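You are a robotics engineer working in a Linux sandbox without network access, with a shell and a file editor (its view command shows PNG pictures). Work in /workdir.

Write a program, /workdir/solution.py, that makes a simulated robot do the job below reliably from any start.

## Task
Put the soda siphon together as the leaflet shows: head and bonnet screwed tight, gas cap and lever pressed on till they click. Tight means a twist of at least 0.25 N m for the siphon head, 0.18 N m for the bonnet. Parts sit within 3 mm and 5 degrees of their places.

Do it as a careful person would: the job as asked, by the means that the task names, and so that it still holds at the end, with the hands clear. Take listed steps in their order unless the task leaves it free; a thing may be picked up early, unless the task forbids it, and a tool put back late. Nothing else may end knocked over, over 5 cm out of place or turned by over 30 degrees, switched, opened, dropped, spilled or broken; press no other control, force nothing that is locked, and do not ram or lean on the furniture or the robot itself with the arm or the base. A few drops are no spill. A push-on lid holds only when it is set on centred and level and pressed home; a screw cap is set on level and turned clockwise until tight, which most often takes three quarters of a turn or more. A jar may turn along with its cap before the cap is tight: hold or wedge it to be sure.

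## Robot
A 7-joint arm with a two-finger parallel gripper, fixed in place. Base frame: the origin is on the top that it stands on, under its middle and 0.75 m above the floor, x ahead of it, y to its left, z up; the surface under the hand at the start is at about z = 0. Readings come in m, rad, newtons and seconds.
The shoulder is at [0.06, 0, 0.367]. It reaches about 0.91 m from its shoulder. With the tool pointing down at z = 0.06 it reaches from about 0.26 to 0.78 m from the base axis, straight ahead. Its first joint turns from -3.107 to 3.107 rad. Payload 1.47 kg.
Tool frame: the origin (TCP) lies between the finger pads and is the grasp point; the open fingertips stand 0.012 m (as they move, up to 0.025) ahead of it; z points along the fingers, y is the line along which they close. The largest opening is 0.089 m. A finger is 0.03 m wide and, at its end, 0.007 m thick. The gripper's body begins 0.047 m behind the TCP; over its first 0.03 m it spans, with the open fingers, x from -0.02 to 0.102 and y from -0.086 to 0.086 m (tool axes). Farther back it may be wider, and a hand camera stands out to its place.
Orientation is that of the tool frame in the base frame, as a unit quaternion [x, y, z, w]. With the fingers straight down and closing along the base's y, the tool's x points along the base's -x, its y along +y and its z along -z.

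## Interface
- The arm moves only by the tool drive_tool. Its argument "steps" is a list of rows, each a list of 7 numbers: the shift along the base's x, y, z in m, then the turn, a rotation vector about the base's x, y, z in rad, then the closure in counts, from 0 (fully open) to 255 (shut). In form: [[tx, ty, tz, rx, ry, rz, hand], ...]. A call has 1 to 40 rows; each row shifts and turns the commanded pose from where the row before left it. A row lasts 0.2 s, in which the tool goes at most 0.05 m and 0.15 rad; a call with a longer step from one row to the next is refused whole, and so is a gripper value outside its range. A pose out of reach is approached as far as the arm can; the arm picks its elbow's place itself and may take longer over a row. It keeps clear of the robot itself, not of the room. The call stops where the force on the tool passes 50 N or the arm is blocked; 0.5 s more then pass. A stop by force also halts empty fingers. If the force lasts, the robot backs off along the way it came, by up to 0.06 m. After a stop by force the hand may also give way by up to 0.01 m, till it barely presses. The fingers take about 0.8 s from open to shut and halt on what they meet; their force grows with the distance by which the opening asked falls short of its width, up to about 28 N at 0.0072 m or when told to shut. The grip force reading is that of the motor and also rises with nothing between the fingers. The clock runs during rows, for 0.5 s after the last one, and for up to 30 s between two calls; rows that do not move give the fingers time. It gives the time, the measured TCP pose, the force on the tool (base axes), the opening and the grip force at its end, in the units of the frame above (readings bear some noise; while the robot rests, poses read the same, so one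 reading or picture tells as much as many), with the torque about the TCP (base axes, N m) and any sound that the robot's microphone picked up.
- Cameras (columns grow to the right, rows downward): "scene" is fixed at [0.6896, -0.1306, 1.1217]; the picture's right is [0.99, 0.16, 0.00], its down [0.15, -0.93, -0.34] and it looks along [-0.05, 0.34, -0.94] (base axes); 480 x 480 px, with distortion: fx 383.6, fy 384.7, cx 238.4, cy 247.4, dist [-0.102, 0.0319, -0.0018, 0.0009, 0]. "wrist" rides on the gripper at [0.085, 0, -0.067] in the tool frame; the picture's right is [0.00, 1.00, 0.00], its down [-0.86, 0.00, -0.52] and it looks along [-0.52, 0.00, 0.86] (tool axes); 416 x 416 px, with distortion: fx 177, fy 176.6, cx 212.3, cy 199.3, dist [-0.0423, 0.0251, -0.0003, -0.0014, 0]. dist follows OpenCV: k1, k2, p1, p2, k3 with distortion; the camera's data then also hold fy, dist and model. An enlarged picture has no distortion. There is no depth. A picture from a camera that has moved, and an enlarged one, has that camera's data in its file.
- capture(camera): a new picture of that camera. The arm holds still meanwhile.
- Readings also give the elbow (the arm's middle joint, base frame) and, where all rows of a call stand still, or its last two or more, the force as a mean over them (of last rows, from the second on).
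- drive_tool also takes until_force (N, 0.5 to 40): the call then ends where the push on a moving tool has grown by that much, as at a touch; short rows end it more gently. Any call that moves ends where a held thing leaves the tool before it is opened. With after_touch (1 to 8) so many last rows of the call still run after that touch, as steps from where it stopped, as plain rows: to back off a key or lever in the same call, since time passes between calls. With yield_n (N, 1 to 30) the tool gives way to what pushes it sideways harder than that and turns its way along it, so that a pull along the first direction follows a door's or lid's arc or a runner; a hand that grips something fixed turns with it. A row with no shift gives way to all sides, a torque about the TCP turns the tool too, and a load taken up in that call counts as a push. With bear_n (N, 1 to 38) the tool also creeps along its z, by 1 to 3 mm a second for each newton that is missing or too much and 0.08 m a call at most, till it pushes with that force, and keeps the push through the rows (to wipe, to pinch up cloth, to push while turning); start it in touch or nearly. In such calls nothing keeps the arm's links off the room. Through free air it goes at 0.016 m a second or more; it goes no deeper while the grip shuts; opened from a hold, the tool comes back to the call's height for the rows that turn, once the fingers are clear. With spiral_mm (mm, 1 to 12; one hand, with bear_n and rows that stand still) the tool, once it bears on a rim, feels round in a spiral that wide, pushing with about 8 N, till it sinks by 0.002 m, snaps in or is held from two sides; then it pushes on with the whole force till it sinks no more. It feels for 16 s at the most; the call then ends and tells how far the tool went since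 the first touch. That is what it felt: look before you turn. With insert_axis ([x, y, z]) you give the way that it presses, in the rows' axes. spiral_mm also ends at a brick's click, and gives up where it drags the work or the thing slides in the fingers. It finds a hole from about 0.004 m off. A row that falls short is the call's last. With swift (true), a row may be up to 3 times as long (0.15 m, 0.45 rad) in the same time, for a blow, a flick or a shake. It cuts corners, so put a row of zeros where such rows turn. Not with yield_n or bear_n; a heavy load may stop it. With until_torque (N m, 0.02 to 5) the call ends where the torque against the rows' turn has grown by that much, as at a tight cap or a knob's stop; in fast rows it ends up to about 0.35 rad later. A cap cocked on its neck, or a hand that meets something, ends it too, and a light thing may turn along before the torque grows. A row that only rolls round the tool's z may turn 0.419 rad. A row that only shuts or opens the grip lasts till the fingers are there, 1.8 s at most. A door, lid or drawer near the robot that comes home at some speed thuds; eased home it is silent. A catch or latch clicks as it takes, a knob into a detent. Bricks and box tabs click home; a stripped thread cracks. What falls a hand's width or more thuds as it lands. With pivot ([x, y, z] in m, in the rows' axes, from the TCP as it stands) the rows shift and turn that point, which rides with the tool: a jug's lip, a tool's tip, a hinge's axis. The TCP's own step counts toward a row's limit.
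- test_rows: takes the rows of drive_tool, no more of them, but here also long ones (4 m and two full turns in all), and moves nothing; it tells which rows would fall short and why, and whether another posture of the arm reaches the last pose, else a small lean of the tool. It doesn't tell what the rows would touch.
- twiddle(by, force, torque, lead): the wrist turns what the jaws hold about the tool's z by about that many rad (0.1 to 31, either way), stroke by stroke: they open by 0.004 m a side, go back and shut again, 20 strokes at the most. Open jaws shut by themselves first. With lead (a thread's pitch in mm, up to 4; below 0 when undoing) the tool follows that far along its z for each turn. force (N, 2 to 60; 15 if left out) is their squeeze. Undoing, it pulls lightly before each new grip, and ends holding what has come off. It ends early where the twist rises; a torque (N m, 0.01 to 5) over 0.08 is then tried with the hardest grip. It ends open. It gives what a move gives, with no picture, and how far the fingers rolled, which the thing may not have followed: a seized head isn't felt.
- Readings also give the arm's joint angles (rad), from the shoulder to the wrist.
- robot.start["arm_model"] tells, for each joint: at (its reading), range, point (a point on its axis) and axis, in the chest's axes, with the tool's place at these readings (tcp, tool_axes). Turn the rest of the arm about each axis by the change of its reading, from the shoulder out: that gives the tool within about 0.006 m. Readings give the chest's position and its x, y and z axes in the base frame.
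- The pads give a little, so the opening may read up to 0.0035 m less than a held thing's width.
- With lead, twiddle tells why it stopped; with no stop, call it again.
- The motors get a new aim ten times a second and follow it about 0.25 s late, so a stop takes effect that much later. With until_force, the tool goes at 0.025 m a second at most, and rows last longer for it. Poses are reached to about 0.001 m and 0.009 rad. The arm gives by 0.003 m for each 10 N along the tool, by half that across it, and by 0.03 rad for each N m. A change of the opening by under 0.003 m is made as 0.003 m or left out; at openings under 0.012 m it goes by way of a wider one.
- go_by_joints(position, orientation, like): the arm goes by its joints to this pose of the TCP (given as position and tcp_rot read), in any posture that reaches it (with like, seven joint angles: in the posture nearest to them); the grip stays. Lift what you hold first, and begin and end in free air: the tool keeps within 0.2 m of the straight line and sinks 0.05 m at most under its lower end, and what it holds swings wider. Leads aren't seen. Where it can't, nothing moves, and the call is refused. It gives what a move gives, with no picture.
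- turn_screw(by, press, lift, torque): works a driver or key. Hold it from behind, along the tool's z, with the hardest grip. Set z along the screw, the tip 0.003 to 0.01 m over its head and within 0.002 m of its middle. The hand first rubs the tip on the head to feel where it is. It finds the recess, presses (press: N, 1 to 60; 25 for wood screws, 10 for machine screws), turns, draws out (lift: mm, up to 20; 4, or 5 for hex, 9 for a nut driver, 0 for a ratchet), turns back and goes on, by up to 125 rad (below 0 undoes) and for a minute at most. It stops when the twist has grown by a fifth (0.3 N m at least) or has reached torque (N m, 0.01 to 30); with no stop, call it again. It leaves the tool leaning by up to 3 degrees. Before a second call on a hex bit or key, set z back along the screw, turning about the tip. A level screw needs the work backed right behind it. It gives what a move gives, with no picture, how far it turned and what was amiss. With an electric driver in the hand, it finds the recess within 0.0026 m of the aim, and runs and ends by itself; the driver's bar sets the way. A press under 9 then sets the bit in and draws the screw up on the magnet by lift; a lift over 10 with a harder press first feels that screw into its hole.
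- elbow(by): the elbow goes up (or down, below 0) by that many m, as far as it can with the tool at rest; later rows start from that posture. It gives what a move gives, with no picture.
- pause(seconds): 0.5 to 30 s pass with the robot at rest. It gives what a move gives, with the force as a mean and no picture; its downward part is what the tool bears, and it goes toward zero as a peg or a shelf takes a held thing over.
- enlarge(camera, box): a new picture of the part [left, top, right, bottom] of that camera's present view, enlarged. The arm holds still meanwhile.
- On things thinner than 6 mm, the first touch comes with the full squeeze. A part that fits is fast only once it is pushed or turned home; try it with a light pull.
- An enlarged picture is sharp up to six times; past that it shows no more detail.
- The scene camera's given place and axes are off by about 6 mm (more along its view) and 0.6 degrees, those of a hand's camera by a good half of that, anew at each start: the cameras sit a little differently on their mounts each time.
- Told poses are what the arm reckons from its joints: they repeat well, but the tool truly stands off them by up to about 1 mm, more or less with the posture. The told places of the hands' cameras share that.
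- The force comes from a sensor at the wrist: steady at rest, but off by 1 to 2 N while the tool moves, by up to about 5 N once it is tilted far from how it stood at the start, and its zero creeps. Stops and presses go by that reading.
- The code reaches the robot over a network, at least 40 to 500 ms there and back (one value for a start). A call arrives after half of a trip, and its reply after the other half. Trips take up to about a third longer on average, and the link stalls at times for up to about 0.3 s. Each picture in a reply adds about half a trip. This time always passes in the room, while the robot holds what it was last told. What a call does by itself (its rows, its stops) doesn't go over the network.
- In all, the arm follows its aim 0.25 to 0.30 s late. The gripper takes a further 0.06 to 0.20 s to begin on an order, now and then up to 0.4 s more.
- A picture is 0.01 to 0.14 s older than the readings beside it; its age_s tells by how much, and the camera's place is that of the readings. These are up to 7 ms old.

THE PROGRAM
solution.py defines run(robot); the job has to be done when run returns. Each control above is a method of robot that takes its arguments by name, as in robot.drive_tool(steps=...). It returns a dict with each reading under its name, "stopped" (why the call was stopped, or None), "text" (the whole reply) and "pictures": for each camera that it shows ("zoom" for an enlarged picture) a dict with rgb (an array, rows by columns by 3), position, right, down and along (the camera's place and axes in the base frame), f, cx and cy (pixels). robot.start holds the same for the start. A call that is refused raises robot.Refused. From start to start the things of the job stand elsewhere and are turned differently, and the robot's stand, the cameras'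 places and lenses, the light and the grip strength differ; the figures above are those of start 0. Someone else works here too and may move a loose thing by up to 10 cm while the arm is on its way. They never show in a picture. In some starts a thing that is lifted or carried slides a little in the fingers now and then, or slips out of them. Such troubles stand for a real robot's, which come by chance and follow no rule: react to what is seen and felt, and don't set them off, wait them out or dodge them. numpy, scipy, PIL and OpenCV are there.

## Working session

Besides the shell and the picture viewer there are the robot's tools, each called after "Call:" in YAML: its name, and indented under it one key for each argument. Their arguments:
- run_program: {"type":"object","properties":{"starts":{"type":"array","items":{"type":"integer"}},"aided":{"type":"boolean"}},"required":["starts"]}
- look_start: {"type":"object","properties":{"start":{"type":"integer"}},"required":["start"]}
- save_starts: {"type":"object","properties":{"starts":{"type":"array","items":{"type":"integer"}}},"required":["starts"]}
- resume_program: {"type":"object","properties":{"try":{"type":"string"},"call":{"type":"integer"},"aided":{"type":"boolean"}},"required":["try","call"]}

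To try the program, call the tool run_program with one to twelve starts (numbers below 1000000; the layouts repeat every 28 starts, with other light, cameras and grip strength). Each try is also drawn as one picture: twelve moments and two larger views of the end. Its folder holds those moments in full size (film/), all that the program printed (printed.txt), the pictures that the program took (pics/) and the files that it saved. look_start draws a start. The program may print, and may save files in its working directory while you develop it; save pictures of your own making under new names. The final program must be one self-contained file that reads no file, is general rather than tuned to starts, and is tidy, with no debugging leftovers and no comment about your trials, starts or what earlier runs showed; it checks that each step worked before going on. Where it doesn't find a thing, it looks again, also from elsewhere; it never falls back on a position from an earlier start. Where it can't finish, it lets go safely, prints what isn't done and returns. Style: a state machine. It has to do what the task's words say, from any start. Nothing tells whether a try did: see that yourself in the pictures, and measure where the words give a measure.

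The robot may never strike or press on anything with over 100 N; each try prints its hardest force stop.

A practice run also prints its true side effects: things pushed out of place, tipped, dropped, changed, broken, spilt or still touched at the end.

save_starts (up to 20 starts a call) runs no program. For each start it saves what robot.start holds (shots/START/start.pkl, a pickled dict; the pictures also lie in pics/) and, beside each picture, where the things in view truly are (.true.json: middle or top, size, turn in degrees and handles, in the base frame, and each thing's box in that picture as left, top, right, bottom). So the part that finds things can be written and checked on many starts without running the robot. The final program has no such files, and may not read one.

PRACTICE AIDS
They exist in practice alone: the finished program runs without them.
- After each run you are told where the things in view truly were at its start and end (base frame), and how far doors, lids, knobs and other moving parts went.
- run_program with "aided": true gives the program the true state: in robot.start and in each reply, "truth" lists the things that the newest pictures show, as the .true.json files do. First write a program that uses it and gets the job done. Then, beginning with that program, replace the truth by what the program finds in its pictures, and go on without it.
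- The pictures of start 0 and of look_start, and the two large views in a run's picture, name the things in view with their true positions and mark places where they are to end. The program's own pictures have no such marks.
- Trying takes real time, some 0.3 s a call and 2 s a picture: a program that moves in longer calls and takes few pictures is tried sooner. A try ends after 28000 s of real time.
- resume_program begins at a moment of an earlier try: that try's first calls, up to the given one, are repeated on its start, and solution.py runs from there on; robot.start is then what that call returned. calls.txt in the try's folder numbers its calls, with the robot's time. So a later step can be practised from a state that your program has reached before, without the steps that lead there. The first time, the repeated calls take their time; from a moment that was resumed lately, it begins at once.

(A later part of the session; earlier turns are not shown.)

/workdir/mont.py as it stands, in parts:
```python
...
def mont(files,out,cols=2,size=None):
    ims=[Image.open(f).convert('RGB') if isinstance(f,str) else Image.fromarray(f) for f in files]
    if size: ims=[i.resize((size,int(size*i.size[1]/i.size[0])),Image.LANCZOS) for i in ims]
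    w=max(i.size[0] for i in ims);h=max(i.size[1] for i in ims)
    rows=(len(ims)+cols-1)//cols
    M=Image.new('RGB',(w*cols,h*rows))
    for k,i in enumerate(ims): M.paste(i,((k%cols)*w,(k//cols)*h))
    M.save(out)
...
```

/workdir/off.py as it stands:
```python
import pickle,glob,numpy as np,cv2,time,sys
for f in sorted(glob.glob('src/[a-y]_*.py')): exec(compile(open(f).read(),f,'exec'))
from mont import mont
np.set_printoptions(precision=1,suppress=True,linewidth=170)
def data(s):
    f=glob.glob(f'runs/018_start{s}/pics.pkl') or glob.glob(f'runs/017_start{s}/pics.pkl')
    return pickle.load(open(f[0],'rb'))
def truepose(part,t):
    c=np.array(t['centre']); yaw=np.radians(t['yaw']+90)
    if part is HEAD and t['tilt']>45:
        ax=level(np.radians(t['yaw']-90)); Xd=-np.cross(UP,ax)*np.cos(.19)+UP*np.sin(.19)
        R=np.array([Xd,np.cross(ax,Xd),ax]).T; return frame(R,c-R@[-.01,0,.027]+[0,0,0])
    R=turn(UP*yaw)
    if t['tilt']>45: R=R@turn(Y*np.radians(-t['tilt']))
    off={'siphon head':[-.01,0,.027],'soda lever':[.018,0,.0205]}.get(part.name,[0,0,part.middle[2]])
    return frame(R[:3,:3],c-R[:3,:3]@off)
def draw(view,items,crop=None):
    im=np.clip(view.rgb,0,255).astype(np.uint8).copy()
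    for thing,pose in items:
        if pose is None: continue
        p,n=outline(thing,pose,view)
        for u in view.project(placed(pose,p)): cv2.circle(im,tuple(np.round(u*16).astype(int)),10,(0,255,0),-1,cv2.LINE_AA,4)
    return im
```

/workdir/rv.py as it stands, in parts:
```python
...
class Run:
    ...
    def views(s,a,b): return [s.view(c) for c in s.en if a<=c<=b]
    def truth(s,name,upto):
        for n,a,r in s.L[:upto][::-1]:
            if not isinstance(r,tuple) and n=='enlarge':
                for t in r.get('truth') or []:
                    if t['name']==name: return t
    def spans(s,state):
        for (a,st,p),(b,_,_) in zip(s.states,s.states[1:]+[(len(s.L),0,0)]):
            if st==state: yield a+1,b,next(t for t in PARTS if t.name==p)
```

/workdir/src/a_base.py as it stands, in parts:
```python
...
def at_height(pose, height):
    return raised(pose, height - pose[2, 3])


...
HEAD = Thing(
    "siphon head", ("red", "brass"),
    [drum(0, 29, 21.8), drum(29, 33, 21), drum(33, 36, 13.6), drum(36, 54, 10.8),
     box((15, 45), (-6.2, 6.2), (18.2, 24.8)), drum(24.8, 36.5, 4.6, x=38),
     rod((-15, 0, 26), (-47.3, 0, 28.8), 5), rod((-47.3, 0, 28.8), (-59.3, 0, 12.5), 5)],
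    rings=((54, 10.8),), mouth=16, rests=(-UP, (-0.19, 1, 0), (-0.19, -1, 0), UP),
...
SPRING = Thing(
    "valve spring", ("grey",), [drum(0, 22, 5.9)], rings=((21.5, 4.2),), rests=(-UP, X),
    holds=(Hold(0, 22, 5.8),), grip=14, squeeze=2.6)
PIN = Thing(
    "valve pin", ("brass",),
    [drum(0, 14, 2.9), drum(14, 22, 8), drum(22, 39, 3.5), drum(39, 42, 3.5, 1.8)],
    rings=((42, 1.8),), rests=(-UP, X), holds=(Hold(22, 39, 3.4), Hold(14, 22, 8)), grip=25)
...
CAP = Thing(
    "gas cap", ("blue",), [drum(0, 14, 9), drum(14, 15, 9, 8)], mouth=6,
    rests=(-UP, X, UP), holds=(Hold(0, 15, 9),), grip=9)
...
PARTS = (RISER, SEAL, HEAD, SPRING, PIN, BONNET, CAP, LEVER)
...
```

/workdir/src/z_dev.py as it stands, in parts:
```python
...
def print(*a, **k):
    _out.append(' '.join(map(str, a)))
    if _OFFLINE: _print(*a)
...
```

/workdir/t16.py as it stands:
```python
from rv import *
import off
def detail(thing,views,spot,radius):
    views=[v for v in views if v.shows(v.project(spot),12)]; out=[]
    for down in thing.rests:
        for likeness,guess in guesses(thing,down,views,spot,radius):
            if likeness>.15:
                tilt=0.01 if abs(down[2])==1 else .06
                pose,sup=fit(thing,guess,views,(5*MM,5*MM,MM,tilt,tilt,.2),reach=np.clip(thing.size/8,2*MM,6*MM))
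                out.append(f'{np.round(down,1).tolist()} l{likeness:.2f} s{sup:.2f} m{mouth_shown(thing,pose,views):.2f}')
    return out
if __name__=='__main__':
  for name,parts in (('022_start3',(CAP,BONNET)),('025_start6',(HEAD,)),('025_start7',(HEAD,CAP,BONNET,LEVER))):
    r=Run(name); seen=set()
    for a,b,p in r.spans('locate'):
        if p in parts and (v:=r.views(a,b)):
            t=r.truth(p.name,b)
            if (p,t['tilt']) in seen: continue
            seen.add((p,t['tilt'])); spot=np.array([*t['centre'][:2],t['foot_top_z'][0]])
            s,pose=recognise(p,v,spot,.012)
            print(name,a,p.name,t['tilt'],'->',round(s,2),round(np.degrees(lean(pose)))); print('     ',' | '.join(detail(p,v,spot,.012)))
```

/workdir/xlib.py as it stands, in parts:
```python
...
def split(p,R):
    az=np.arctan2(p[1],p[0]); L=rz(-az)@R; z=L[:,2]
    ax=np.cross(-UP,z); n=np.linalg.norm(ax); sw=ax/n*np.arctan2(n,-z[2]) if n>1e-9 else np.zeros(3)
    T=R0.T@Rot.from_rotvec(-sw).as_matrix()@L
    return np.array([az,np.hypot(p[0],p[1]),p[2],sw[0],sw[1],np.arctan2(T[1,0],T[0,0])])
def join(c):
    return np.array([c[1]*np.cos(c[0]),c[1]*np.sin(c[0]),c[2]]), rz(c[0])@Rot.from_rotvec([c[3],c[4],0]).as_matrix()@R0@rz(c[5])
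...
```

Call:
run_program:
  starts: [10,11,12,13,14,15,16,17,19,0,2,5]
  aided: true

```text
start 10: the program did not end by itself; ended at 241 s after 127 calls; force stops 0; side effects: none; picture: runs/026_start10/film.png
truly, at the start (base frame, m): riser tube middle [0.157, 0.287, 0.101], turned -11.0 degrees; neck seal middle [0.403, 0.437, 0.004], turned 164.0 degrees; valve spring middle [0.171, 0.402, 0.011], turned -15.0 degrees; valve pin middle [0.436, 0.161, 0.021], turned 80.0 degrees; siphon head middle [0.595, 0.315, 0.02], turned 66.0 degrees; bonnet middle [0.684, 0.358, 0.014], turned 171.0 degrees; gas cap middle [0.553, 0.426, 0.008], turned 30.0 degrees; soda lever middle [0.552, 0.146, 0.02], turned -152.0 degrees; siphon bottle middle [0.45, 0.295, 0.088], turned 0.0 degrees; peg board middle [0.208, 0.262, 0.084], turned -11.0 degrees
truly, at the end (base frame, m): riser tube middle [0.45, 0.295, 0.104], turned 89.0 degrees; neck seal middle [0.534, 0.62, 0.012], turned 14.0 degrees; valve spring middle [0.171, 0.402, 0.011], turned -15.0 degrees; valve pin middle [0.436, 0.161, 0.021], turned 80.0 degrees; siphon head middle [0.595, 0.315, 0.02], turned 66.0 degrees; bonnet middle [0.684, 0.358, 0.014], turned 171.0 degrees; gas cap middle [0.553, 0.426, 0.008], turned 30.0 degrees; soda lever middle [0.552, 0.146, 0.02], turned -152.0 degrees; siphon bottle middle [0.45, 0.295, 0.088], turned 0.0 degrees

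start 11: the program ran to its end; ended at 899 s after 392 calls; force stops 0; side effects: none; picture: runs/026_start11/film.png
truly, at the start (base frame, m): riser tube middle [0.676, 0.332, 0.101], turned -170.0 degrees; neck seal middle [0.729, 0.429, 0.004], turned 33.0 degrees; valve spring middle [0.498, 0.281, 0.006], turned -137.0 degrees; valve pin middle [0.4, 0.167, 0.021], turned 2.0 degrees; siphon head middle [0.473, -0.002, 0.02], turned -46.0 degrees; bonnet middle [0.313, -0.028, 0.014], turned 164.0 degrees; gas cap middle [0.586, 0.068, 0.008], turned 29.0 degrees; soda lever middle [0.269, 0.108, 0.02], turned -180.0 degrees; siphon bottle middle [0.527, 0.18, 0.088], turned -135.0 degrees; leaflet middle [0.598, -0.202, 0.133], turned -139.0 degrees
truly, at the end (base frame, m): valve spring middle [0.498, 0.281, 0.006], turned -137.0 degrees; valve pin middle [0.4, 0.167, 0.021], turned 2.0 degrees; siphon head middle [0.535, 0.181, 0.182], turned 94.0 degrees; bonnet middle [0.313, -0.028, 0.014], turned 164.0 degrees; gas cap middle [0.586, 0.068, 0.008], turned 29.0 degrees; soda lever middle [0.269, 0.108, 0.02], turned -180.0 degrees; siphon bottle middle [0.526, 0.18, 0.088], turned -135.0 degrees; peg board middle [0.619, 0.338, 0.084], turned -170.0 degrees
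riser tube, PLACE: it has slipped out of the fingers
valve spring, PICK: the fingers shut to 9.1 mm
valve spring, PICK: the fingers shut to 8.0 mm
valve spring, PICK: the fingers shut to 8.7 mm
valve spring, PICK: the fingers shut to 9.5 mm
valve spring, PICK: the fingers shut to 9.5 mm
valve spring, PICK: the fingers shut to 8.7 mm
valve spring, PICK: the fingers shut to 8.7 mm
valve spring, PICK: the fingers shut to 9.1 mm
valve spring, PICK: the fingers shut to 9.1 mm
valve spring, PICK: the fingers shut to 8.7 mm
Not done: valve spring, valve pin, bonnet, gas cap, soda lever
calls 392 t=898 cpu 85

start 12: the program ran to its end; ended at 923 s after 388 calls; force stops 0; side effects: none; picture: runs/026_start12/film.png
truly, at the start (base frame, m): riser tube middle [0.753, -0.193, 0.101], turned -180.0 degrees; neck seal middle [0.355, -0.073, 0.004], turned 43.0 degrees; valve spring middle [0.606, -0.208, 0.011], turned -113.0 degrees; valve pin middle [0.482, 0.012, 0.021], turned -58.0 degrees; siphon head middle [0.396, 0.033, 0.02], turned -6.0 degrees; bonnet middle [0.303, -0.277, 0.014], turned -83.0 degrees; gas cap middle [0.15, -0.302, 0.008], turned -161.0 degrees; soda lever middle [0.349, -0.151, 0.02], turned -177.0 degrees; siphon bottle middle [0.5, -0.145, 0.088], turned 180.0 degrees
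truly, at the end (base frame, m): valve pin middle [0.501, -0.146, 0.22], turned 68.0 degrees; siphon head middle [0.506, -0.153, 0.182], turned 38.0 degrees; bonnet middle [0.5, -0.145, 0.212], turned 55.0 degrees; gas cap middle [0.148, -0.302, 0.008], turned -162.0 degrees; soda lever middle [0.349, -0.151, 0.02], turned -177.0 degrees; leaflet middle [0.302, -0.454, 0.133], turned -177.0 degrees; siphon bottle middle [0.5, -0.145, 0.088], turned -179.0 degrees
gas cap, SET_DOWN: there is no clear way for the arm
gas cap, SET_DOWN: there is no clear way for the arm
gas cap, SET_DOWN: there is no clear way for the arm
gas cap, SET_DOWN: there is no clear way for the arm
gas cap, SET_DOWN: there is no clear way for the arm
gas cap, SET_DOWN: there is no clear way for the arm
gas cap, SET_DOWN: there is no clear way for the arm
gas cap, SET_DOWN: there is no clear way for the arm
gas cap, SET_DOWN: there is no clear way for the arm
gas cap, SET_DOWN: there is no clear way for the arm
gas cap, SET_DOWN: there is no clear way for the arm
gas cap, SET_DOWN: there is no clear way for the arm
Not done: gas cap, soda lever
calls 388 t=923 cpu 78

start 13: the program did not end by itself; ended at 70 s after 56 calls; force stops 0; side effects: none; picture: runs/026_start13/film.png
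truly, at the start (base frame, m): riser tube middle [0.263, 0.192, 0.101], turned 11.0 degrees; neck seal middle [0.396, 0.074, 0.004], turned 53.0 degrees; valve spring middle [0.635, 0.16, 0.011], turned 169.0 degrees; valve pin middle [0.337, 0.3, 0.021], turned 44.0 degrees; siphon head middle [0.832, 0.235, 0.02], turned -14.0 degrees; bonnet middle [0.499, 0.057, 0.014], turned -7.0 degrees; gas cap middle [0.43, 0.299, 0.008], turned -104.0 degrees; soda lever middle [0.647, 0.059, 0.02], turned 133.0 degrees; siphon bottle middle [0.55, 0.195, 0.088], turned 0.0 degrees; peg board middle [0.32, 0.187, 0.084], turned 11.0 degrees
truly, at the end (base frame, m): riser tube middle [0.263, 0.192, 0.101], turned 11.0 degrees; neck seal middle [0.396, 0.074, 0.004], turned 53.0 degrees; valve spring middle [0.635, 0.16, 0.011], turned 169.0 degrees; valve pin middle [0.337, 0.3, 0.021], turned 44.0 degrees; siphon head middle [0.832, 0.235, 0.02], turned -14.0 degrees; bonnet middle [0.499, 0.057, 0.014], turned -7.0 degrees; gas cap middle [0.43, 0.299, 0.008], turned -104.0 degrees; soda lever middle [0.647, 0.059, 0.02], turned 133.0 degrees; siphon bottle middle [0.55, 0.195, 0.088], turned 0.0 degrees; leaflet middle [0.708, 0.413, 0.133], turned 4.0 degrees

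start 14: the program ran to its end; ended at 1314 s after 594 calls; force stops 0; side effects: none; picture: runs/026_start14/film.png
truly, at the start (base frame, m): riser tube middle [0.715, -0.374, 0.101], turned -149.0 degrees; neck seal middle [0.405, -0.143, 0.004], turned -102.0 degrees; valve spring middle [0.483, -0.167, 0.011], turned -22.0 degrees; valve pin middle [0.591, -0.317, 0.008], turned -141.0 degrees; siphon head middle [0.313, -0.343, 0.02], turned 92.0 degrees; bonnet middle [0.228, -0.348, 0.014], turned -135.0 degrees; gas cap middle [0.115, -0.396, 0.008], turned -69.0 degrees; soda lever middle [0.253, -0.185, 0.02], turned 141.0 degrees; leaflet middle [0.207, -0.601, 0.133], turned 174.0 degrees; siphon bottle middle [0.45, -0.295, 0.088], turned 180.0 degrees
truly, at the end (base frame, m): valve pin middle [0.45, -0.295, 0.22], turned 0.0 degrees; siphon head middle [0.453, -0.304, 0.182], turned 19.0 degrees; bonnet middle [0.45, -0.295, 0.212], turned -10.0 degrees; gas cap middle [0.437, -0.259, 0.189], turned 43.0 degrees; soda lever middle [0.444, -0.278, 0.236], turned 20.0 degrees; siphon bottle middle [0.45, -0.295, 0.088], turned -179.0 degrees; peg board middle [0.66, -0.389, 0.084], turned -149.0 degrees; leaflet middle [0.207, -0.601, 0.133], turned 174.0 degrees
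valve pin, SET_DOWN: a move was cut short (the held thing left the tool; the commanded pose is now the measure
valve pin, SET_DOWN: a move was cut short (the held thing left the tool; the commanded pose is now the measure
valve pin, SET_DOWN: a move was cut short (the held thing left the tool; the commanded pose is now the measure
siphon head, SET_DOWN: a move was cut short (the held thing left the tool; the commanded pose is now the measu
The siphon is put together.
calls 594 t=1313 cpu 156

start 15: the program ran to its end; ended at 938 s after 472 calls; force stops 0; side effects: none; picture: runs/026_start15/film.png
truly, at the start (base frame, m): riser tube middle [0.329, 0.081, 0.101], turned -59.0 degrees; neck seal middle [0.387, -0.133, 0.004], turned 2.0 degrees; valve spring middle [0.376, 0.043, 0.025], turned -33.0 degrees; valve pin middle [0.513, 0.068, 0.021], turned 11.0 degrees; siphon head middle [0.741, -0.236, 0.02], turned 23.0 degrees; bonnet middle [0.574, -0.455, 0.014], turned -98.0 degrees; gas cap middle [0.694, -0.355, 0.008], turned -56.0 degrees; soda lever middle [0.671, -0.156, 0.02], turned 106.0 degrees
truly, at the end (base frame, m): valve pin middle [0.527, -0.109, 0.22], turned 52.0 degrees; siphon head middle [0.533, -0.116, 0.182], turned 45.0 degrees; bonnet middle [0.527, -0.109, 0.212], turned -82.0 degrees; gas cap middle [0.5, -0.083, 0.189], turned -37.0 degrees; soda lever middle [0.514, -0.097, 0.236], turned 45.0 degrees; siphon bottle middle [0.527, -0.109, 0.088], turned -45.0 degrees; peg board middle [0.344, 0.026, 0.084], turned -59.0 degrees; leaflet middle [0.906, -0.056, 0.133], turned -39.0 degrees
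gas cap, CHECK: it is not home; off by [-7.6 -6.8 -0.1] mm
gas cap, PLAN: there is no way to take it
The siphon is put together.
calls 472 t=938 cpu 83

start 16: the program ran to its end; ended at 1115 s after 505 calls; force stops 0; side effects: none; picture: runs/026_start16/film.png
truly, at the start (base frame, m): riser tube middle [0.197, 0.18, 0.101], turned 30.0 degrees; neck seal middle [0.46, 0.377, 0.004], turned -3.0 degrees; valve spring middle [0.316, 0.196, 0.025], turned -65.0 degrees; valve pin middle [0.378, 0.182, 0.021], turned 50.0 degrees; siphon head middle [0.826, 0.14, 0.02], turned -95.0 degrees; bonnet middle [0.501, 0.09, 0.014], turned -49.0 degrees; gas cap middle [0.693, 0.052, 0.008], turned 41.0 degrees; soda lever middle [0.702, 0.255, 0.02], turned -69.0 degrees; siphon bottle middle [0.5, 0.245, 0.088], turned 0.0 degrees
truly, at the end (base frame, m): siphon head middle [0.509, 0.246, 0.182], turned 95.0 degrees; bonnet middle [0.5, 0.245, 0.212], turned 102.0 degrees; gas cap middle [0.463, 0.242, 0.189], turned 50.0 degrees; soda lever middle [0.483, 0.243, 0.236], turned 96.0 degrees; siphon bottle middle [0.5, 0.245, 0.088], turned 0.0 degrees; peg board middle [0.252, 0.195, 0.084], turned 30.0 degrees
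The siphon is put together.
calls 505 t=1114 cpu 88

start 17: the program ran to its end; ended at 1239 s after 583 calls; force stops 0; side effects: none; picture: runs/026_start17/film.png
truly, at the start (base frame, m): riser tube middle [0.498, 0.525, 0.101], turned -111.0 degrees; neck seal middle [0.236, 0.25, 0.004], turned -55.0 degrees; valve spring middle [0.638, 0.393, 0.011], turned -33.0 degrees; valve pin middle [0.34, 0.337, 0.021], turned 136.0 degrees; siphon head middle [0.254, 0.386, 0.02], turned 45.0 degrees; bonnet middle [0.454, 0.161, 0.014], turned -78.0 degrees; gas cap middle [0.501, 0.189, 0.008], turned 179.0 degrees; soda lever middle [0.228, 0.112, 0.02], turned 98.0 degrees; siphon bottle middle [0.385, 0.251, 0.088], turned -135.0 degrees; peg board middle [0.464, 0.479, 0.084], turned -111.0 degrees
truly, at the end (base frame, m): valve pin middle [0.385, 0.251, 0.22], turned 95.0 degrees; siphon head middle [0.394, 0.252, 0.182], turned 100.0 degrees; bonnet middle [0.385, 0.251, 0.212], turned 122.0 degrees; gas cap middle [0.348, 0.244, 0.189], turned -23.0 degrees; soda lever middle [0.368, 0.247, 0.236], turned 100.0 degrees; siphon bottle middle [0.385, 0.251, 0.088], turned -135.0 degrees; peg board middle [0.464, 0.479, 0.084], turned -112.0 degrees; leaflet middle [0.313, -0.153, 0.133], turned -128.0 degrees
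neck seal, PLACE: a move was cut short (stopped in row 1: the held thing left the tool; the commanded pose is 
soda lever, SET_DOWN: a move was cut short (stopped in row 1: the held thing left the tool; the commanded pose
The siphon is put together.
calls 583 t=1239 cpu 117

start 19: the program ran to its end; ended at 1291 s after 558 calls; force stops 0; side effects: none; picture: runs/026_start19/film.png
truly, at the start (base frame, m): riser tube middle [0.386, 0.365, 0.101], turned 21.0 degrees; neck seal middle [0.547, 0.104, 0.004], turned -55.0 degrees; valve spring middle [0.461, 0.133, 0.011], turned 97.0 degrees; valve pin middle [0.281, 0.285, 0.021], turned -177.0 degrees; siphon head middle [0.75, 0.365, 0.02], turned -122.0 degrees; bonnet middle [0.765, 0.125, 0.014], turned 95.0 degrees; gas cap middle [0.734, 0.256, 0.008], turned -21.0 degrees; soda lever middle [0.595, 0.359, 0.02], turned 157.0 degrees
truly, at the end (base frame, m): valve pin middle [0.6, 0.245, 0.22], turned -88.0 degrees; siphon head middle [0.609, 0.245, 0.182], turned 89.0 degrees; bonnet middle [0.6, 0.245, 0.212], turned 94.0 degrees; gas cap middle [0.562, 0.245, 0.189], turned 62.0 degrees; soda lever middle [0.582, 0.246, 0.236], turned 87.0 degrees; siphon bottle middle [0.6, 0.245, 0.088], turned 0.0 degrees; peg board middle [0.442, 0.371, 0.084], turned 21.0 degrees; leaflet middle [0.841, 0.566, 0.133], turned 5.0 degrees
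gas cap, CHECK: it is not home; off by [ -3.3 -13.    0.7] mm
gas cap, PLAN: there is no way to take it
gas cap, CHECK: it is not home; off by [ -3.5 -13.1   0.9] mm
gas cap, PLAN: there is no way to take it
The siphon is put together.
calls 558 t=1290 cpu 93

start 0: the program ran to its end; ended at 1001 s after 508 calls; force stops 0; side effects: none; picture: runs/026_start0/film.png
truly, at the start (base frame, m): riser tube middle [0.315, 0.29, 0.101], turned -7.0 degrees; neck seal middle [0.579, 0.115, 0.004], turned 138.0 degrees; valve spring middle [0.441, 0.172, 0.011], turned -113.0 degrees; valve pin middle [0.429, 0.402, 0.021], turned 144.0 degrees; siphon head middle [0.71, 0.13, 0.02], turned -153.0 degrees; bonnet middle [0.802, 0.273, 0.014], turned -157.0 degrees; gas cap middle [0.585, 0.454, 0.008], turned -168.0 degrees; soda lever middle [0.858, 0.196, 0.02], turned 85.0 degrees; peg board middle [0.368, 0.269, 0.084], turned -7.0 degrees; gas cartridge box middle [0.18, 0.645, 0.036], turned 6.0 degrees
truly, at the end (base frame, m): valve pin middle [0.6, 0.294, 0.22], turned -124.0 degrees; siphon head middle [0.609, 0.295, 0.182], turned 92.0 degrees; bonnet middle [0.6, 0.295, 0.212], turned 123.0 degrees; gas cap middle [0.562, 0.293, 0.189], turned 49.0 degrees; soda lever middle [0.582, 0.294, 0.236], turned 91.0 degrees; siphon bottle middle [0.6, 0.295, 0.088], turned 0.0 degrees; peg board middle [0.368, 0.269, 0.084], turned -7.0 degrees
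The siphon is put together.
calls 508 t=1001 cpu 100

start 2: the program ran to its end; ended at 1302 s after 661 calls; force stops 0; side effects: none; picture: runs/026_start2/film.png
truly, at the start (base frame, m): riser tube middle [0.62, 0.233, 0.101], turned -148.0 degrees; neck seal middle [0.457, 0.277, 0.004], turned 122.0 degrees; valve spring middle [0.477, 0.352, 0.011], turned 73.0 degrees; valve pin middle [0.613, 0.371, 0.021], turned 57.0 degrees; siphon head middle [0.317, 0.281, 0.02], turned -72.0 degrees; bonnet middle [0.264, 0.049, 0.014], turned -92.0 degrees; gas cap middle [0.305, -0.169, 0.008], turned 10.0 degrees; soda lever middle [0.176, -0.081, 0.02], turned -177.0 degrees; siphon bottle middle [0.385, 0.11, 0.088], turned -135.0 degrees; leaflet middle [0.399, -0.329, 0.133], turned -133.0 degrees; peg board middle [0.565, 0.216, 0.084], turned -148.0 degrees
truly, at the end (base frame, m): valve pin middle [0.385, 0.11, 0.22], turned 138.0 degrees; siphon head middle [0.376, 0.11, 0.182], turned -94.0 degrees; bonnet middle [0.385, 0.109, 0.212], turned 117.0 degrees; gas cap middle [0.423, 0.107, 0.189], turned 158.0 degrees; soda lever middle [0.403, 0.108, 0.236], turned -94.0 degrees; siphon bottle middle [0.385, 0.109, 0.088], turned -134.0 degrees; peg board middle [0.565, 0.216, 0.084], turned -148.0 degrees
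neck seal, PLACE: it does not go on
The siphon is put together.
calls 661 t=1301 cpu 84

start 5: the program ran to its end; ended at 1019 s after 515 calls; force stops 0; side effects: none; picture: runs/026_start5/film.png
truly, at the start (base frame, m): riser tube middle [0.291, 0.119, 0.101], turned 31.0 degrees; neck seal middle [0.357, 0.287, 0.004], turned -110.0 degrees; valve spring middle [0.655, 0.035, 0.011], turned -103.0 degrees; valve pin middle [0.619, 0.05, 0.021], turned -75.0 degrees; siphon head middle [0.615, 0.322, 0.02], turned 99.0 degrees; bonnet middle [0.482, 0.129, 0.014], turned 43.0 degrees; gas cap middle [0.53, 0.034, 0.008], turned -109.0 degrees; soda lever middle [0.736, 0.349, 0.02], turned -30.0 degrees; peg board middle [0.346, 0.134, 0.084], turned 31.0 degrees; siphon bottle middle [0.6, 0.195, 0.088], turned 0.0 degrees
truly, at the end (base frame, m): valve pin middle [0.6, 0.195, 0.22], turned -31.0 degrees; siphon head middle [0.609, 0.192, 0.182], turned 72.0 degrees; bonnet middle [0.6, 0.195, 0.212], turned -138.0 degrees; gas cap middle [0.564, 0.207, 0.189], turned -123.0 degrees; soda lever middle [0.583, 0.201, 0.236], turned 72.0 degrees; siphon bottle middle [0.6, 0.195, 0.088], turned 1.0 degrees; peg board middle [0.347, 0.134, 0.084], turned 31.0 degrees; leaflet middle [0.796, 0.534, 0.133], turned 1.0 degrees
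The siphon is put together.
calls 515 t=1018 cpu 91
```

```bash
cd /workdir && for s in 10 13; do tail -12 runs/026_start$s/printed.txt | cut -c1-200; tail -12 runs/026_start$s/dev.txt | cut -c1-220; done; awk '/locate valve spring/{p=1} p' runs/026_start11/dev.txt | cut -c1-200 | head -20;  awk '/locate gas cap/{p=1} p' runs/026_start12/dev.txt | cut -c1-200 | head -16
```

```text
[244 t=577] locate valve spring
    located sup 0.46  err [ 1.3 -1.1  5. ] lean 0.2/90
[248 t=587] plan valve spring
    tilt 0>0 width 11.6 final True goal [526.7 180.7 197. ]
[248 t=587] pick valve spring
    pre-grasp sup 0.48 moved [-1.1  1.  -0. ] err [ 0.2 -0.1  5. ] lean 0.2/90
    grip 9.1 0.0 F [-0.1  0.  -0.2]
valve spring, PICK: the fingers shut to 9.1 mm
[256 t=607] recover valve spring
[259 t=613] locate valve spring
    located sup 0.47  err [ 1.8 -1.6  5. ] lean 0.2/90
[263 t=621] plan valve spring
    tilt 0>0 width 11.6 final True goal [526.7 180.7 197. ]
[263 t=621] pick valve spring
    pre-grasp sup 0.50 moved [-0.9  2.  -0. ] err [0.9 0.4 5. ] lean 0.2/90
    grip 8.0 0.1 F [ 0.1 -0.1  0. ]
valve spring, PICK: the fingers shut to 8.0 mm
[271 t=640] recover valve spring
[274 t=645] locate valve spring
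    located sup 0.43  err [ 2.4 -1.4  5. ] lean 0.1/90
[353 t=850] locate gas cap
    located sup 0.78  err [-1.1 -0.  -0.5] lean 0.1/0
[361 t=866] plan gas cap
    tilt 0>0 width 18.0 final False goal [607.   52.9   0. ]
[361 t=866] pick gas cap
    pre-grasp sup 0.95 moved [ 0.5 -0.4 -0.1] err [-0.7 -0.4 -0.6] lean 0.1/0
    grip 17.6 24.3 F [-0.1  0.1  0.3]
[371 t=890] set_down gas cap
gas cap, SET_DOWN: there is no clear way for the arm
[372 t=893] recover gas cap
[372 t=893] set_down gas cap
gas cap, SET_DOWN: there is no clear way for the arm
[373 t=894] recover gas cap
[373 t=894] set_down gas cap
gas cap, SET_DOWN: there is no clear way for the arm
[374 t=895] recover gas captail: cannot open 'runs/026_start10/dev.txt' for reading: No such file or directory
tail: cannot open 'runs/026_start13/dev.txt' for reading: No such file or directory
```

```bash
cd /workdir && awk '/place gas cap/{p=1} p' runs/026_start19/dev.txt | cut -c1-170 | head -75; awk '/place neck seal/{p=1} /locate siphon head/{p=0} p' runs/026_start2/dev.txt | cut -c1-170 | head -40
```

```text
[442 t=1062] place gas cap
    held sups [0.96, 0.92, 0.28, 0.3] open 17.7 moved [0.1 0.  1.2] before: err [-0.2 -0.5 -0.8] lean 0.2/0 after: err [-0.1 -0.5  0.4] lean 0.2/0
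    touch True part z 183.7 tool [562.4 244.6 217.2] F [-0.7 -0.3  1. ]
[452 t=1084] press gas cap
    touch True  tool [562.3 244.9 221.9] F [-0.1  0.1  0.9]
    bear F [-0.2 -0.1  3.7]  open 0.0
    bear F [ 0.4 -0.3  4.8]  open 0.0
    bear F [-0.6 -0.2  7.6]  open 0.0
    bear F [-2.3 -1.  11.1]  open 0.0
      heard snap at call 462
    bear F [-3.6 -1.4 13.2]  open 0.0
[464 t=1106] let_go gas cap
[466 t=1110] check gas cap
    check siphon head sup 0.36 moved [ 0.5 -0.9  3.2] yaw -3.8 err [-0.1 -4.3  3. ] lean 0.0/0 yaw -21.2
    check gas cap sup 0.99 moved [-0.5 -0.1  0.7] yaw -3.4 err [-0.2 -0.3  0.2] lean 0.0/0
gas cap, CHECK: it is not home; off by [ -3.3 -13.    0.7] mm
[471 t=1118] recover gas cap
[471 t=1118] plan gas cap
gas cap, PLAN: there is no way to take it
[471 t=1118] recover gas cap
[471 t=1118] check gas cap
    check siphon head sup 0.37 moved [0.3 0.1 3.7] yaw -0.2 err [ 0.2 -4.3  3.5] lean 0.0/0 yaw -21.4
    check gas cap sup 0.98 moved [0.1 0.1 0.9] yaw -2.6 err [-0.1 -0.2  0.4] lean 0.0/0
gas cap, CHECK: it is not home; off by [ -3.5 -13.1   0.9] mm
[476 t=1128] recover gas cap
[476 t=1128] plan gas cap
gas cap, PLAN: there is no way to take it
[476 t=1128] recover gas cap
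[476 t=1128] check gas cap
    check siphon head sup 0.35 moved [0.  0.5 3.6] yaw 1.3 err [ 0.8 -1.1  3.4] lean 0.1/0 yaw -2.9
    check gas cap sup 0.97 moved [-0.1  0.1  0.7] yaw -2.4 err [-0.2 -0.1  0.2] lean 0.0/0
[481 t=1138] locate soda lever
    located sup 0.77  err [-0.6 -1.   0.5] lean 0.5/0 yaw 0.5
[486 t=1149] plan soda lever
    tilt 15>15 width 71.2 final False goal [177.9 367.2   0. ]
[486 t=1149] pick soda lever
    pre-grasp sup 0.83 moved [-0.5  0.3  0.1] err [-1.  -0.7  0.6] lean 0.6/0 yaw 0.6
    grip 71.7 27.6 F [-0.2  0.   0.2]
[496 t=1174] set_down soda lever
    held sups [0.91, 0.75, 0.59, 0.2] open 71.7 moved [-0.2 -0.1  0.9] before: err [ 0.2 -0.5  0.5] lean 0.5/1 yaw -0.1 after: err [-0.  -0.6  1.4] lean 0.5/1 yaw -0.5
    touch True part z 1.4 tool [171.6 385.8  45.9] F [-0.5  0.4  0.8]
[506 t=1195] locate soda lever
    located sup 0.80  err [-0.9 -1.   0.5] lean 0.4/0 yaw 0.1
[510 t=1203] plan soda lever
    tilt 0>0 width 16.0 final True goal [600.8 244.3 216. ]
[510 t=1203] pick soda lever
    pre-grasp sup 0.77 moved [0.2 0.3 0.3] err [-0.7 -0.7  0.8] lean 0.4/0 yaw 0.0
    grip 16.8 24.6 F [-0.2  0.  -0.1]
[519 t=1220] place soda lever
    held sups [0.69, 0.49, 0.35, 0.39] open 16.8 moved [ 0.2 -0.   1.3] before: err [-0.  -0.5  0.3] lean 0.2/0 yaw -0.0 after: err [ 0.2 -0.6  1.6] lean 0.4/0 yaw -0.1
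    touch False part z 218.8 tool [600.4 245.  257. ] F [-2.6 -0.9  6.6]
[533 t=1245] press soda lever
    bear F [-2.9 -0.4  8.9] part z 218.7 open 16.8
    bear F [-3.  -0.6 11.6] part z 218.6 open 16.8
    bear F [-2.6 -1.  13.7] part z 218.5 open 16.8
    bear F [-4.1 -1.6 16.6] part z 218.4 open 16.8
    bear F [-3.5 -1.  18.2] part z 218.3 open 16.8
    bear F [-3.1 -1.4 20.3] part z 218.0 open 16.8
    bear F [-3.1 -0.7 22.2] part z 217.7 open 16.8
    bear F [-2.5 -1.1 23.4] part z 217.3 open 16.8
    bear F [-3.8 -1.6 26.1] part z 217.2 open 16.8
    bear F [-2.7 -0.8 28.4] part z 217.1 open 16.8
      heard snap at call 544
    bear F [-3.6 -1.8 30.2] part z 216.4 open 16.8
[549 t=1275] let_go soda lever
[552 t=1280] check soda lever
    check siphon head sup 0.48 moved [-1.3  0.6  1.5] yaw 2.2 err [ 0.6 -0.6  1.3] lean 0.1/0 yaw 0.3
    check soda lever sup 0.76 moved [ 0.2 -1.5  1. ] yaw 8.2 err [-1.1 -0.3  1.5] lean 0.1/0 yaw 0.1
The siphon is put together.
calls 558 t=1290 cpu 93
[94 t=203] place neck seal
    held sups [0.47, 0.49, 0.58, 0.53] open 24.5 moved [-0.4 -0.1  0.1] before: err [-0.2  0.5 -0.1] lean 0.2/0 after: err [-0.6  0.4 -0. ] lean 0.2/0
    touch True part z 185.3 tool [387.5 109.9 212.6] F [0.5 0.2 0.3]
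    touch True part z 183.5 tool [387.7 110.  210.8] F [-0.2  0.   0.1]
    touch True part z 184.7 tool [387.3 110.7 212. ] F [ 0.  -0.1 -0.2]
    touch True part z 186.5 tool [385.4 110.5 213.8] F [ 0.1  0.  -0.1]
    touch True part z 184.8 tool [385.2 109.9 212.1] F [0.1 0.2 0. ]
    touch True part z 184.6 tool [385.9 109.  211.9] F [ 0.2  0.2 -0.2]
    touch True part z 185.5 tool [386.6 108.2 212.8] F [0.  0.1 0.5]
    touch True part z 184.2 tool [389.  109.8 211.5] F [0.1 0.  0.3]
    touch True part z 184.1 tool [388.9 111.5 211.4] F [ 0.1 -0.1  0.4]
    touch True part z 184.9 tool [386.3 112.4 212.2] F [0.  0.2 0. ]
    touch True part z 186.1 tool [384.9 111.6 213.4] F [ 0.2 -0.3  0.4]
    touch True part z 187.0 tool [384.1 110.7 214.3] F [0.6 0.  0.3]
    touch True part z 187.7 tool [383.4 108.6 215. ] F [-0.2  0.  -0.1]
    touch True part z 187.2 tool [384.4 107.4 214.5] F [0.  0.  0.7]
    touch True part z 185.8 tool [387.  107.6 213.1] F [ 0.   0.  -0.1]
    touch True part z 185.2 tool [388.4 107.9 212.5] F [-0.2  0.   0.4]
neck seal, PLACE: it does not go on
[180 t=330] recover neck seal
[180 t=330] set_down neck seal
    held sups [0.75, 0.43, 0.37, 0.35] open 25.9 moved [ 0.  -0.4  1.1] before: err [-0.4 -0.1 -2.1] lean 0.1/13 after: err [-0.4 -0.5 -1. ] lean 0.1/13
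    touch True part z 1.8 tool [457.  278.9  28. ] F [-0.1 -0.5 -0.2]
[191 t=347] locate neck seal
    located sup 0.86  err [-0.4  0.1  0. ] lean 0.0/0
[195 t=355] plan neck seal
    tilt 0>0 width 26.0 final True goal [385.8 109.4 174. ]
[195 t=355] pick neck seal
    pre-grasp sup 0.92 moved [ 0.3 -0.2 -0.2] err [-0.1 -0.2 -0.2] lean 0.0/0
    grip 24.5 2.6 F [0.1 0.  0.2]
[201 t=368] place neck seal
    held sups [0.52, 0.58, 0.57, 0.56] open 24.5 moved [-0.2 -0.  -0.7] before: err [-0.2  0.2  0.4] lean 0.5/0 after: err [-0.3  0.1 -0.3] lean 0.4/0
    touch True part z 184.3 tool [386.1 109.5 211.6] F [-0.1  0.3  0.1]
    touch True part z 183.9 tool [387.3 109.7 211.2] F [ 0.1 -0.4  0.2]
    touch True part z 183.3 tool [387.2 110.4 210.6] F [0.  0.1 0. ]
    touch True part z 186.2 tool [385.6 111.2 213.5] F [ 0.  -0.1  0.3]
    touch True part z 185.9 tool [384.5 110.  213.2] F [0.2 0.1 0.2]
    touch True part z 185.4 tool [385.9 108.9 212.7] F [0.1 0.1 0. ]
    touch True part z 185.9 tool [386.1 107.9 213.2] F [0.2 0.2 0.2]
    touch True part z 183.1 tool [388.5 110.  210.4] F [ 0.2 -0.1  0.2]
```

```bash
cd /workdir && ls -la runs/026_start13 runs/026_start10; tail -3 runs/026_start13/calls.txt | cut -c1-300; tail -3 runs/026_start10/calls.txt | cut -c1-300; cat runs/026_start13/printed.txt; free -m; cat /sys/fs/cgroup/memory.max /sys/fs/cgroup/memory.events 2>/dev/null
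```

```text
runs/026_start10:
total 1096
drwxr-xr-x  4 agent agent    4096 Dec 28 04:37 .
drwxr-xr-x 70 agent agent    4096 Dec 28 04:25 ..
-rw-r--r--  1 agent agent    2642 Jan  1  1970 calls.txt
drwxr-xr-x  2 agent agent    4096 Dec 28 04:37 film
-rw-r--r--  1 agent agent 1013927 Jan  1  1970 film.png
drwxr-xr-x  2 agent agent    4096 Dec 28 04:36 pics
-rw-r--r--  1 agent agent       0 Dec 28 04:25 printed.txt
-rw-r--r--  1 agent agent   84044 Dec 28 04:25 solution.py

runs/026_start13:
total 1104
drwxr-xr-x  4 agent agent    4096 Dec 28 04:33 .
drwxr-xr-x 70 agent agent    4096 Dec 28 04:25 ..
-rw-r--r--  1 agent agent    1103 Jan  1  1970 calls.txt
drwxr-xr-x  2 agent agent    4096 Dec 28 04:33 film
-rw-r--r--  1 agent agent 1021213 Jan  1  1970 film.png
drwxr-xr-x  2 agent agent    4096 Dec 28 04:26 pics
-rw-r--r--  1 agent agent       0 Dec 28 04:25 printed.txt
-rw-r--r--  1 agent agent   84044 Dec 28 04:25 solution.py
54 69.5 s enlarge
55 69.8 s enlarge
56 70.0 s enlarge
125 237.2 s enlarge
126 237.8 s enlarge
127 240.9 s go_by_joints
               total        used        free      shared  buff/cache   available
Mem:            3984         343        3562          13         304        3641
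Swap:              0           0           0
```

```bash
cd /workdir && cat > t18.py <<'EOF'
from rv import *
from t16 import detail
ims=[]
for name,part,k in (('026_start11',SPRING,2),('026_start16',SPRING,1),('026_start14',PIN,1)):
    r=Run(name)
    for a,b,p in [s for s in r.spans('locate') if s[2] is part][:k]:
        v=r.views(a,b); t=r.truth(p.name,b); spot=np.array([*t['centre'][:2],t['foot_top_z'][0]])
        print(name,a,t['tilt'],' | '.join(detail(p,v,spot,.012)))
        ims+=[x.rgb.astype(np.uint8)[104:312,104:312] for x in v]
r=Run('026_start19')
for a,b,p in [s for s in r.spans('check') if s[2] in (HEAD,CAP)][:2]:
    v=r.views(a,b); t=r.truth(HEAD.name,b); ims+=[draw(x,[(HEAD,at_height(truepose(HEAD,t),.1548))]) for x in v]
mont(ims,'v/a.png',4,400)
EOF
python3 t18.py
```

```text
026_start11 245 90 [-0.0, -0.0, -1.0] l0.49 s0.67 m1.00 | [1.0, 0.0, 0.0] l0.49 s0.64 m1.00 | [1.0, 0.0, 0.0] l0.49 s0.46 m1.00
026_start11 260 90 [-0.0, -0.0, -1.0] l0.50 s0.67 m1.00 | [1.0, 0.0, 0.0] l0.50 s0.71 m1.00 | [1.0, 0.0, 0.0] l0.50 s0.52 m1.00
026_start16 243 0 [-0.0, -0.0, -1.0] l0.63 s0.74 m1.00 | [1.0, 0.0, 0.0] l0.44 s0.41 m1.00 | [1.0, 0.0, 0.0] l0.44 s0.40 m1.00
026_start14 57 90 [-0.0, -0.0, -1.0] l0.47 s0.27 m1.00 | [1.0, 0.0, 0.0] l0.63 s0.75 m1.00 | [1.0, 0.0, 0.0] l0.60 s0.38 m1.00
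```

View /workdir/v/a.png

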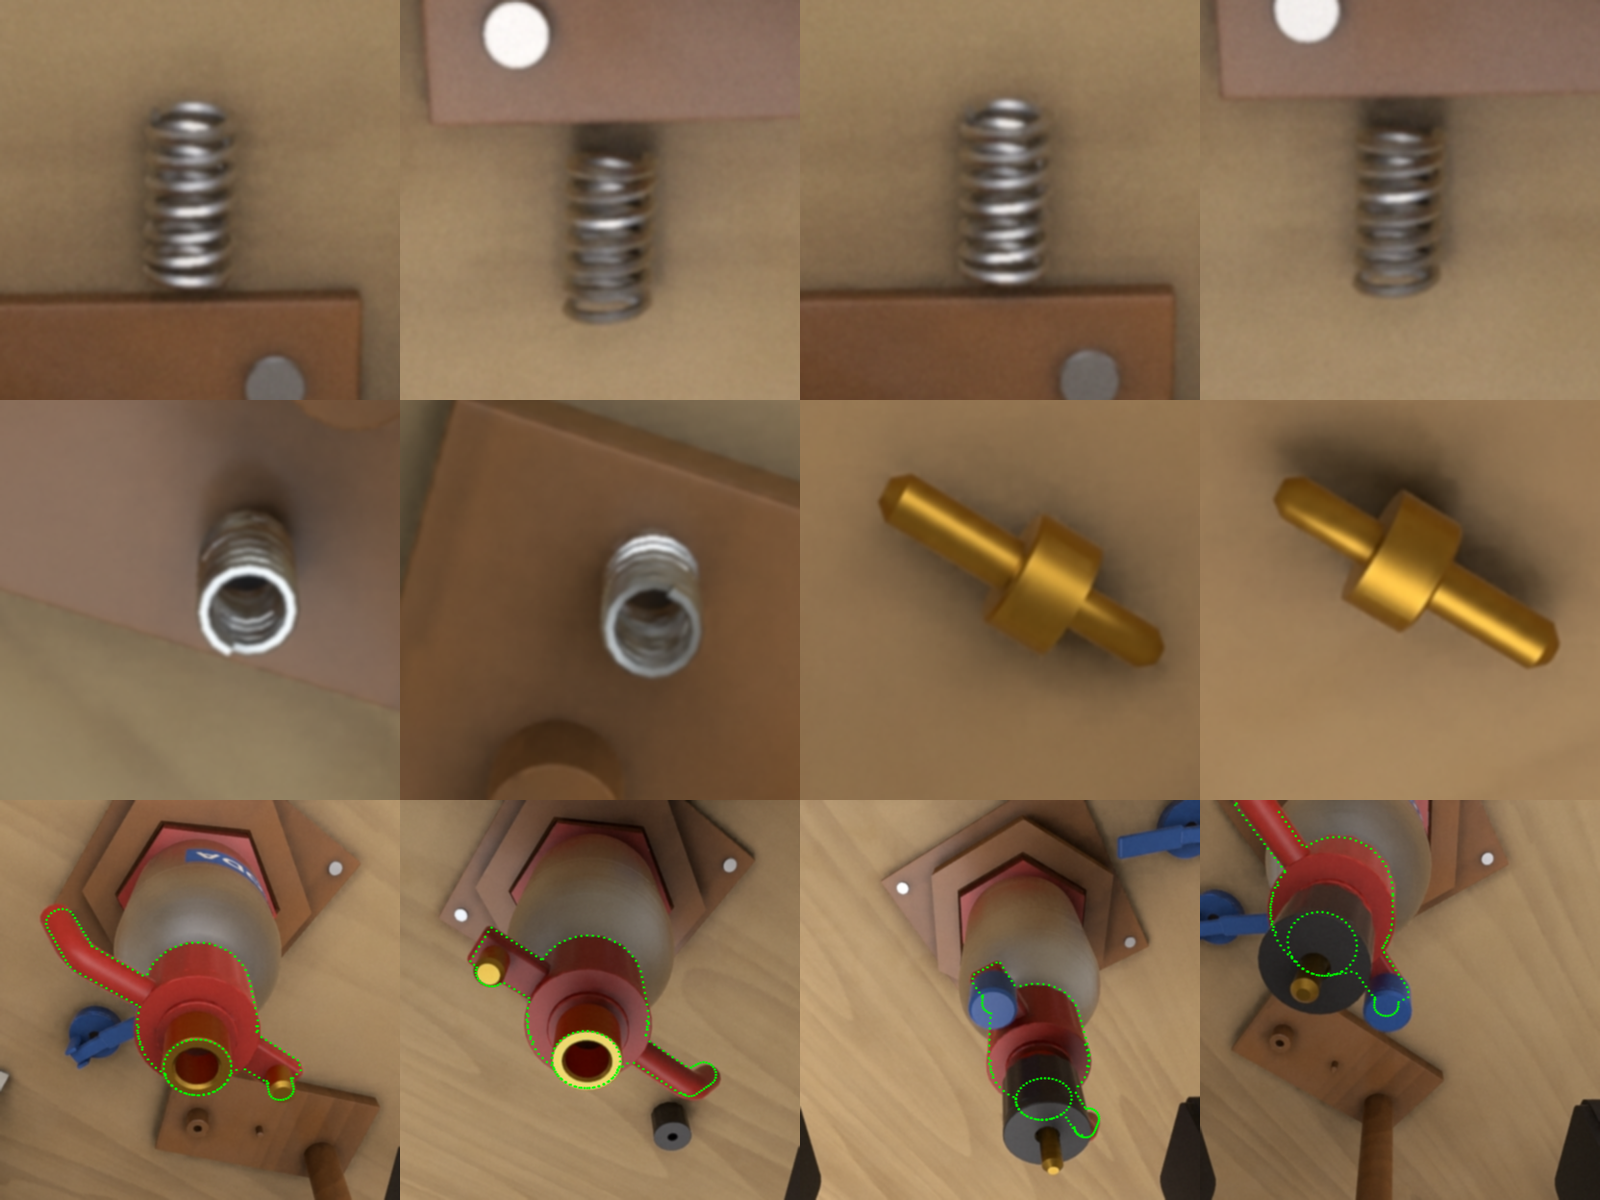

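```bash
cd /workdir && cat > t19.py <<'EOF'
from rv import *
for f in sorted(glob.glob('runs/02[56]_start*/dev.txt')):
    r=Run(f.split('/')[1]); o=[]
    for a,b,p in r.spans('check'):
        if p in PARTS[2:]: o.append(f"{p.name[-4:]} {r.truth(HEAD.name,b)['yaw']:.0f}/{r.truth('siphon bottle',b)['yaw']:.0f}")
    print(r.name,' '.join(o[:7]), re.findall(r'check siphon head sup (\S+).*yaw (\S+)',r.txt)[:6])
EOF
python3 t19.py; grep -h -B7 "heard snap" runs/026_start*/dev.txt | grep -A1 -B0 "heard snap" | head -0; for f in runs/026_start*/dev.txt; do grep -A1 "heard snap" $f | grep bear | cut -c1-40 | tr '\n' ' '; echo; done
```

```text
025_start0 head -88/-1 ring -88/-1  pin -88/-1 nnet -87/0  cap -87/0  cap -87/0  cap -87/0 [('0.80', '0.6'), ('0.79', '0.6'), ('0.78', '0.6'), ('0.66', '0.1'), ('0.59', '-0.3'), ('0.57', '-0.1')]
025_start18 head 61/-45 ring 61/-45  pin 61/-45 nnet 59/-45  cap 59/-45 ever 58/-45 ever 58/-45 [('0.71', '0.0'), ('0.73', '0.0'), ('0.71', '0.1'), ('0.55', '-0.5'), ('0.43', '-1.3'), ('0.47', '0.1')]
025_start2 head -94/-135 ring -94/-135  pin -94/-135 nnet -95/-134  cap -95/-134 ever -95/-134 ever -95/-134 [('0.81', '-0.1'), ('0.80', '-0.1'), ('0.78', '-0.1'), ('0.69', '-0.2'), ('0.50', '-0.2'), ('0.54', '-0.0')]
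025_start5  []
025_start6  []
025_start7 head 89/-2 ring 89/-2  pin 89/-2 nnet 88/0  cap 88/0 ever 88/0 ever 88/0 [('0.84', '0.3'), ('0.82', '0.3'), ('0.73', '0.3'), ('0.63', '-0.0'), ('0.47', '-0.1'), ('0.54', '0.2')]
025_start8 head 88/1 ring 88/1  pin 88/1 nnet 87/1  cap 88/2  cap 88/2  cap 88/2 [('0.76', '-0.3'), ('0.76', '-0.3'), ('0.72', '-0.3'), ('0.59', '-0.2'), ('0.47', '-0.2'), ('0.45', '0.0')]
025_start9 head -108/-136 ring -108/-136  pin -108/-136 nnet -111/-135  cap -111/-135  cap -112/-135  cap -112/-136 [('0.83', '0.0'), ('0.82', '-0.0'), ('0.75', '-0.0'), ('0.64', '0.5'), ('0.48', '0.1'), ('0.50', '1.0')]
026_start0 head 92/-1 ring 92/-1  pin 92/-1 nnet 93/1  cap 92/0 ever 92/0 [('0.80', '0.1'), ('0.79', '0.1'), ('0.76', '0.1'), ('0.64', '0.0'), ('0.51', '0.4'), ('0.61', '0.2')]
026_start11 head 94/-135 [('0.81', '-1.1')]
026_start12 head 39/-179 ring 39/-179  pin 39/-179 nnet 38/-179 [('0.75', '0.8'), ('0.59', '1.0'), ('0.66', '0.8'), ('0.53', '0.3')]
026_start14 head 20/180 ring 20/180  pin 20/180 nnet 19/-179  cap 19/-178 ever 19/-179 [('0.80', '-0.4'), ('0.82', '-0.4'), ('0.77', '-0.4'), ('0.64', '0.2'), ('0.50', '0.5'), ('0.43', '0.0')]
026_start15 head 47/-45 ring 47/-45  pin 47/-45 nnet 46/-44  cap 45/-45  cap 45/-45 ever 45/-45 [('0.78', '0.7'), ('0.78', '0.7'), ('0.76', '0.7'), ('0.62', '0.8'), ('0.45', '-14.5'), ('0.53', '0.9')]
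026_start16 head 96/0 ring 96/0  pin 96/0 nnet 95/1  cap 95/1 ever 95/0 [('0.56', '0.3'), ('0.53', '0.4'), ('0.46', '0.5'), ('0.36', '0.5'), ('0.31', '0.4'), ('0.42', '-0.2')]
026_start17 head 102/-136 ring 102/-136  pin 102/-136 nnet 101/-135  cap 101/-135 ever 100/-135 [('0.68', '-0.0'), ('0.66', '-0.0'), ('0.66', '-0.0'), ('0.47', '-0.1'), ('0.37', '-0.5'), ('0.41', '0.6')]
026_start19 head 90/-1 ring 90/-1  pin 90/-1 nnet 90/1  cap 90/0  cap 90/0  cap 90/0 [('0.65', '-0.2'), ('0.65', '-0.2'), ('0.63', '-0.2'), ('0.52', '-0.2'), ('0.36', '-21.2'), ('0.37', '-21.4')]
026_start2 head -95/-136 ring -95/-136  pin -95/-136 nnet -95/-134  cap -94/-134 ever -94/-134 [('0.79', '-0.0'), ('0.79', '-0.0'), ('0.78', '-0.0'), ('0.66', '-0.2'), ('0.50', '-0.6'), ('0.54', '-0.5')]
026_start5 head 72/1 ring 72/1  pin 72/1 nnet 72/2  cap 72/2 ever 72/1 [('0.81', '0.1'), ('0.85', '0.1'), ('0.76', '0.0'), ('0.60', '0.2'), ('0.48', '-0.2'), ('0.58', '-0.2')]
    bear F [-6.1 -2.8 23.1]  open 0.0     bear F [-2.8 -2.3 20.5] part z 213.6 


    bear F [-5.1  4.5 22.4]  open 0.0     bear F [-2.8  1.4 16.4] part z 215.4 
    bear F [-5.   2.  17.9]  open 0.0     bear F [-4.8  1.1 26.5] part z 215.0 
    bear F [-5.4 -2.7 24. ]  open 0.0     bear F [-3.9 -1.4 19.9] part z 216.0 
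    bear F [-5.9 -3.9 21.1]  open 0.0     bear F [-5.2 -2.6 28.8] part z 217.1 
    bear F [-3.6 -1.4 13.2]  open 0.0     bear F [-3.6 -1.8 30.2] part z 216.4 
    bear F [-2.1 -2.  18.8]  open 0.0     bear F [-2.5 -1.6 25.9] part z 215.5 
    bear F [-5.2 -0.8 23.7]  open 0.0     bear F [-2.9 -1.1 23.1] part z 215.0 
```

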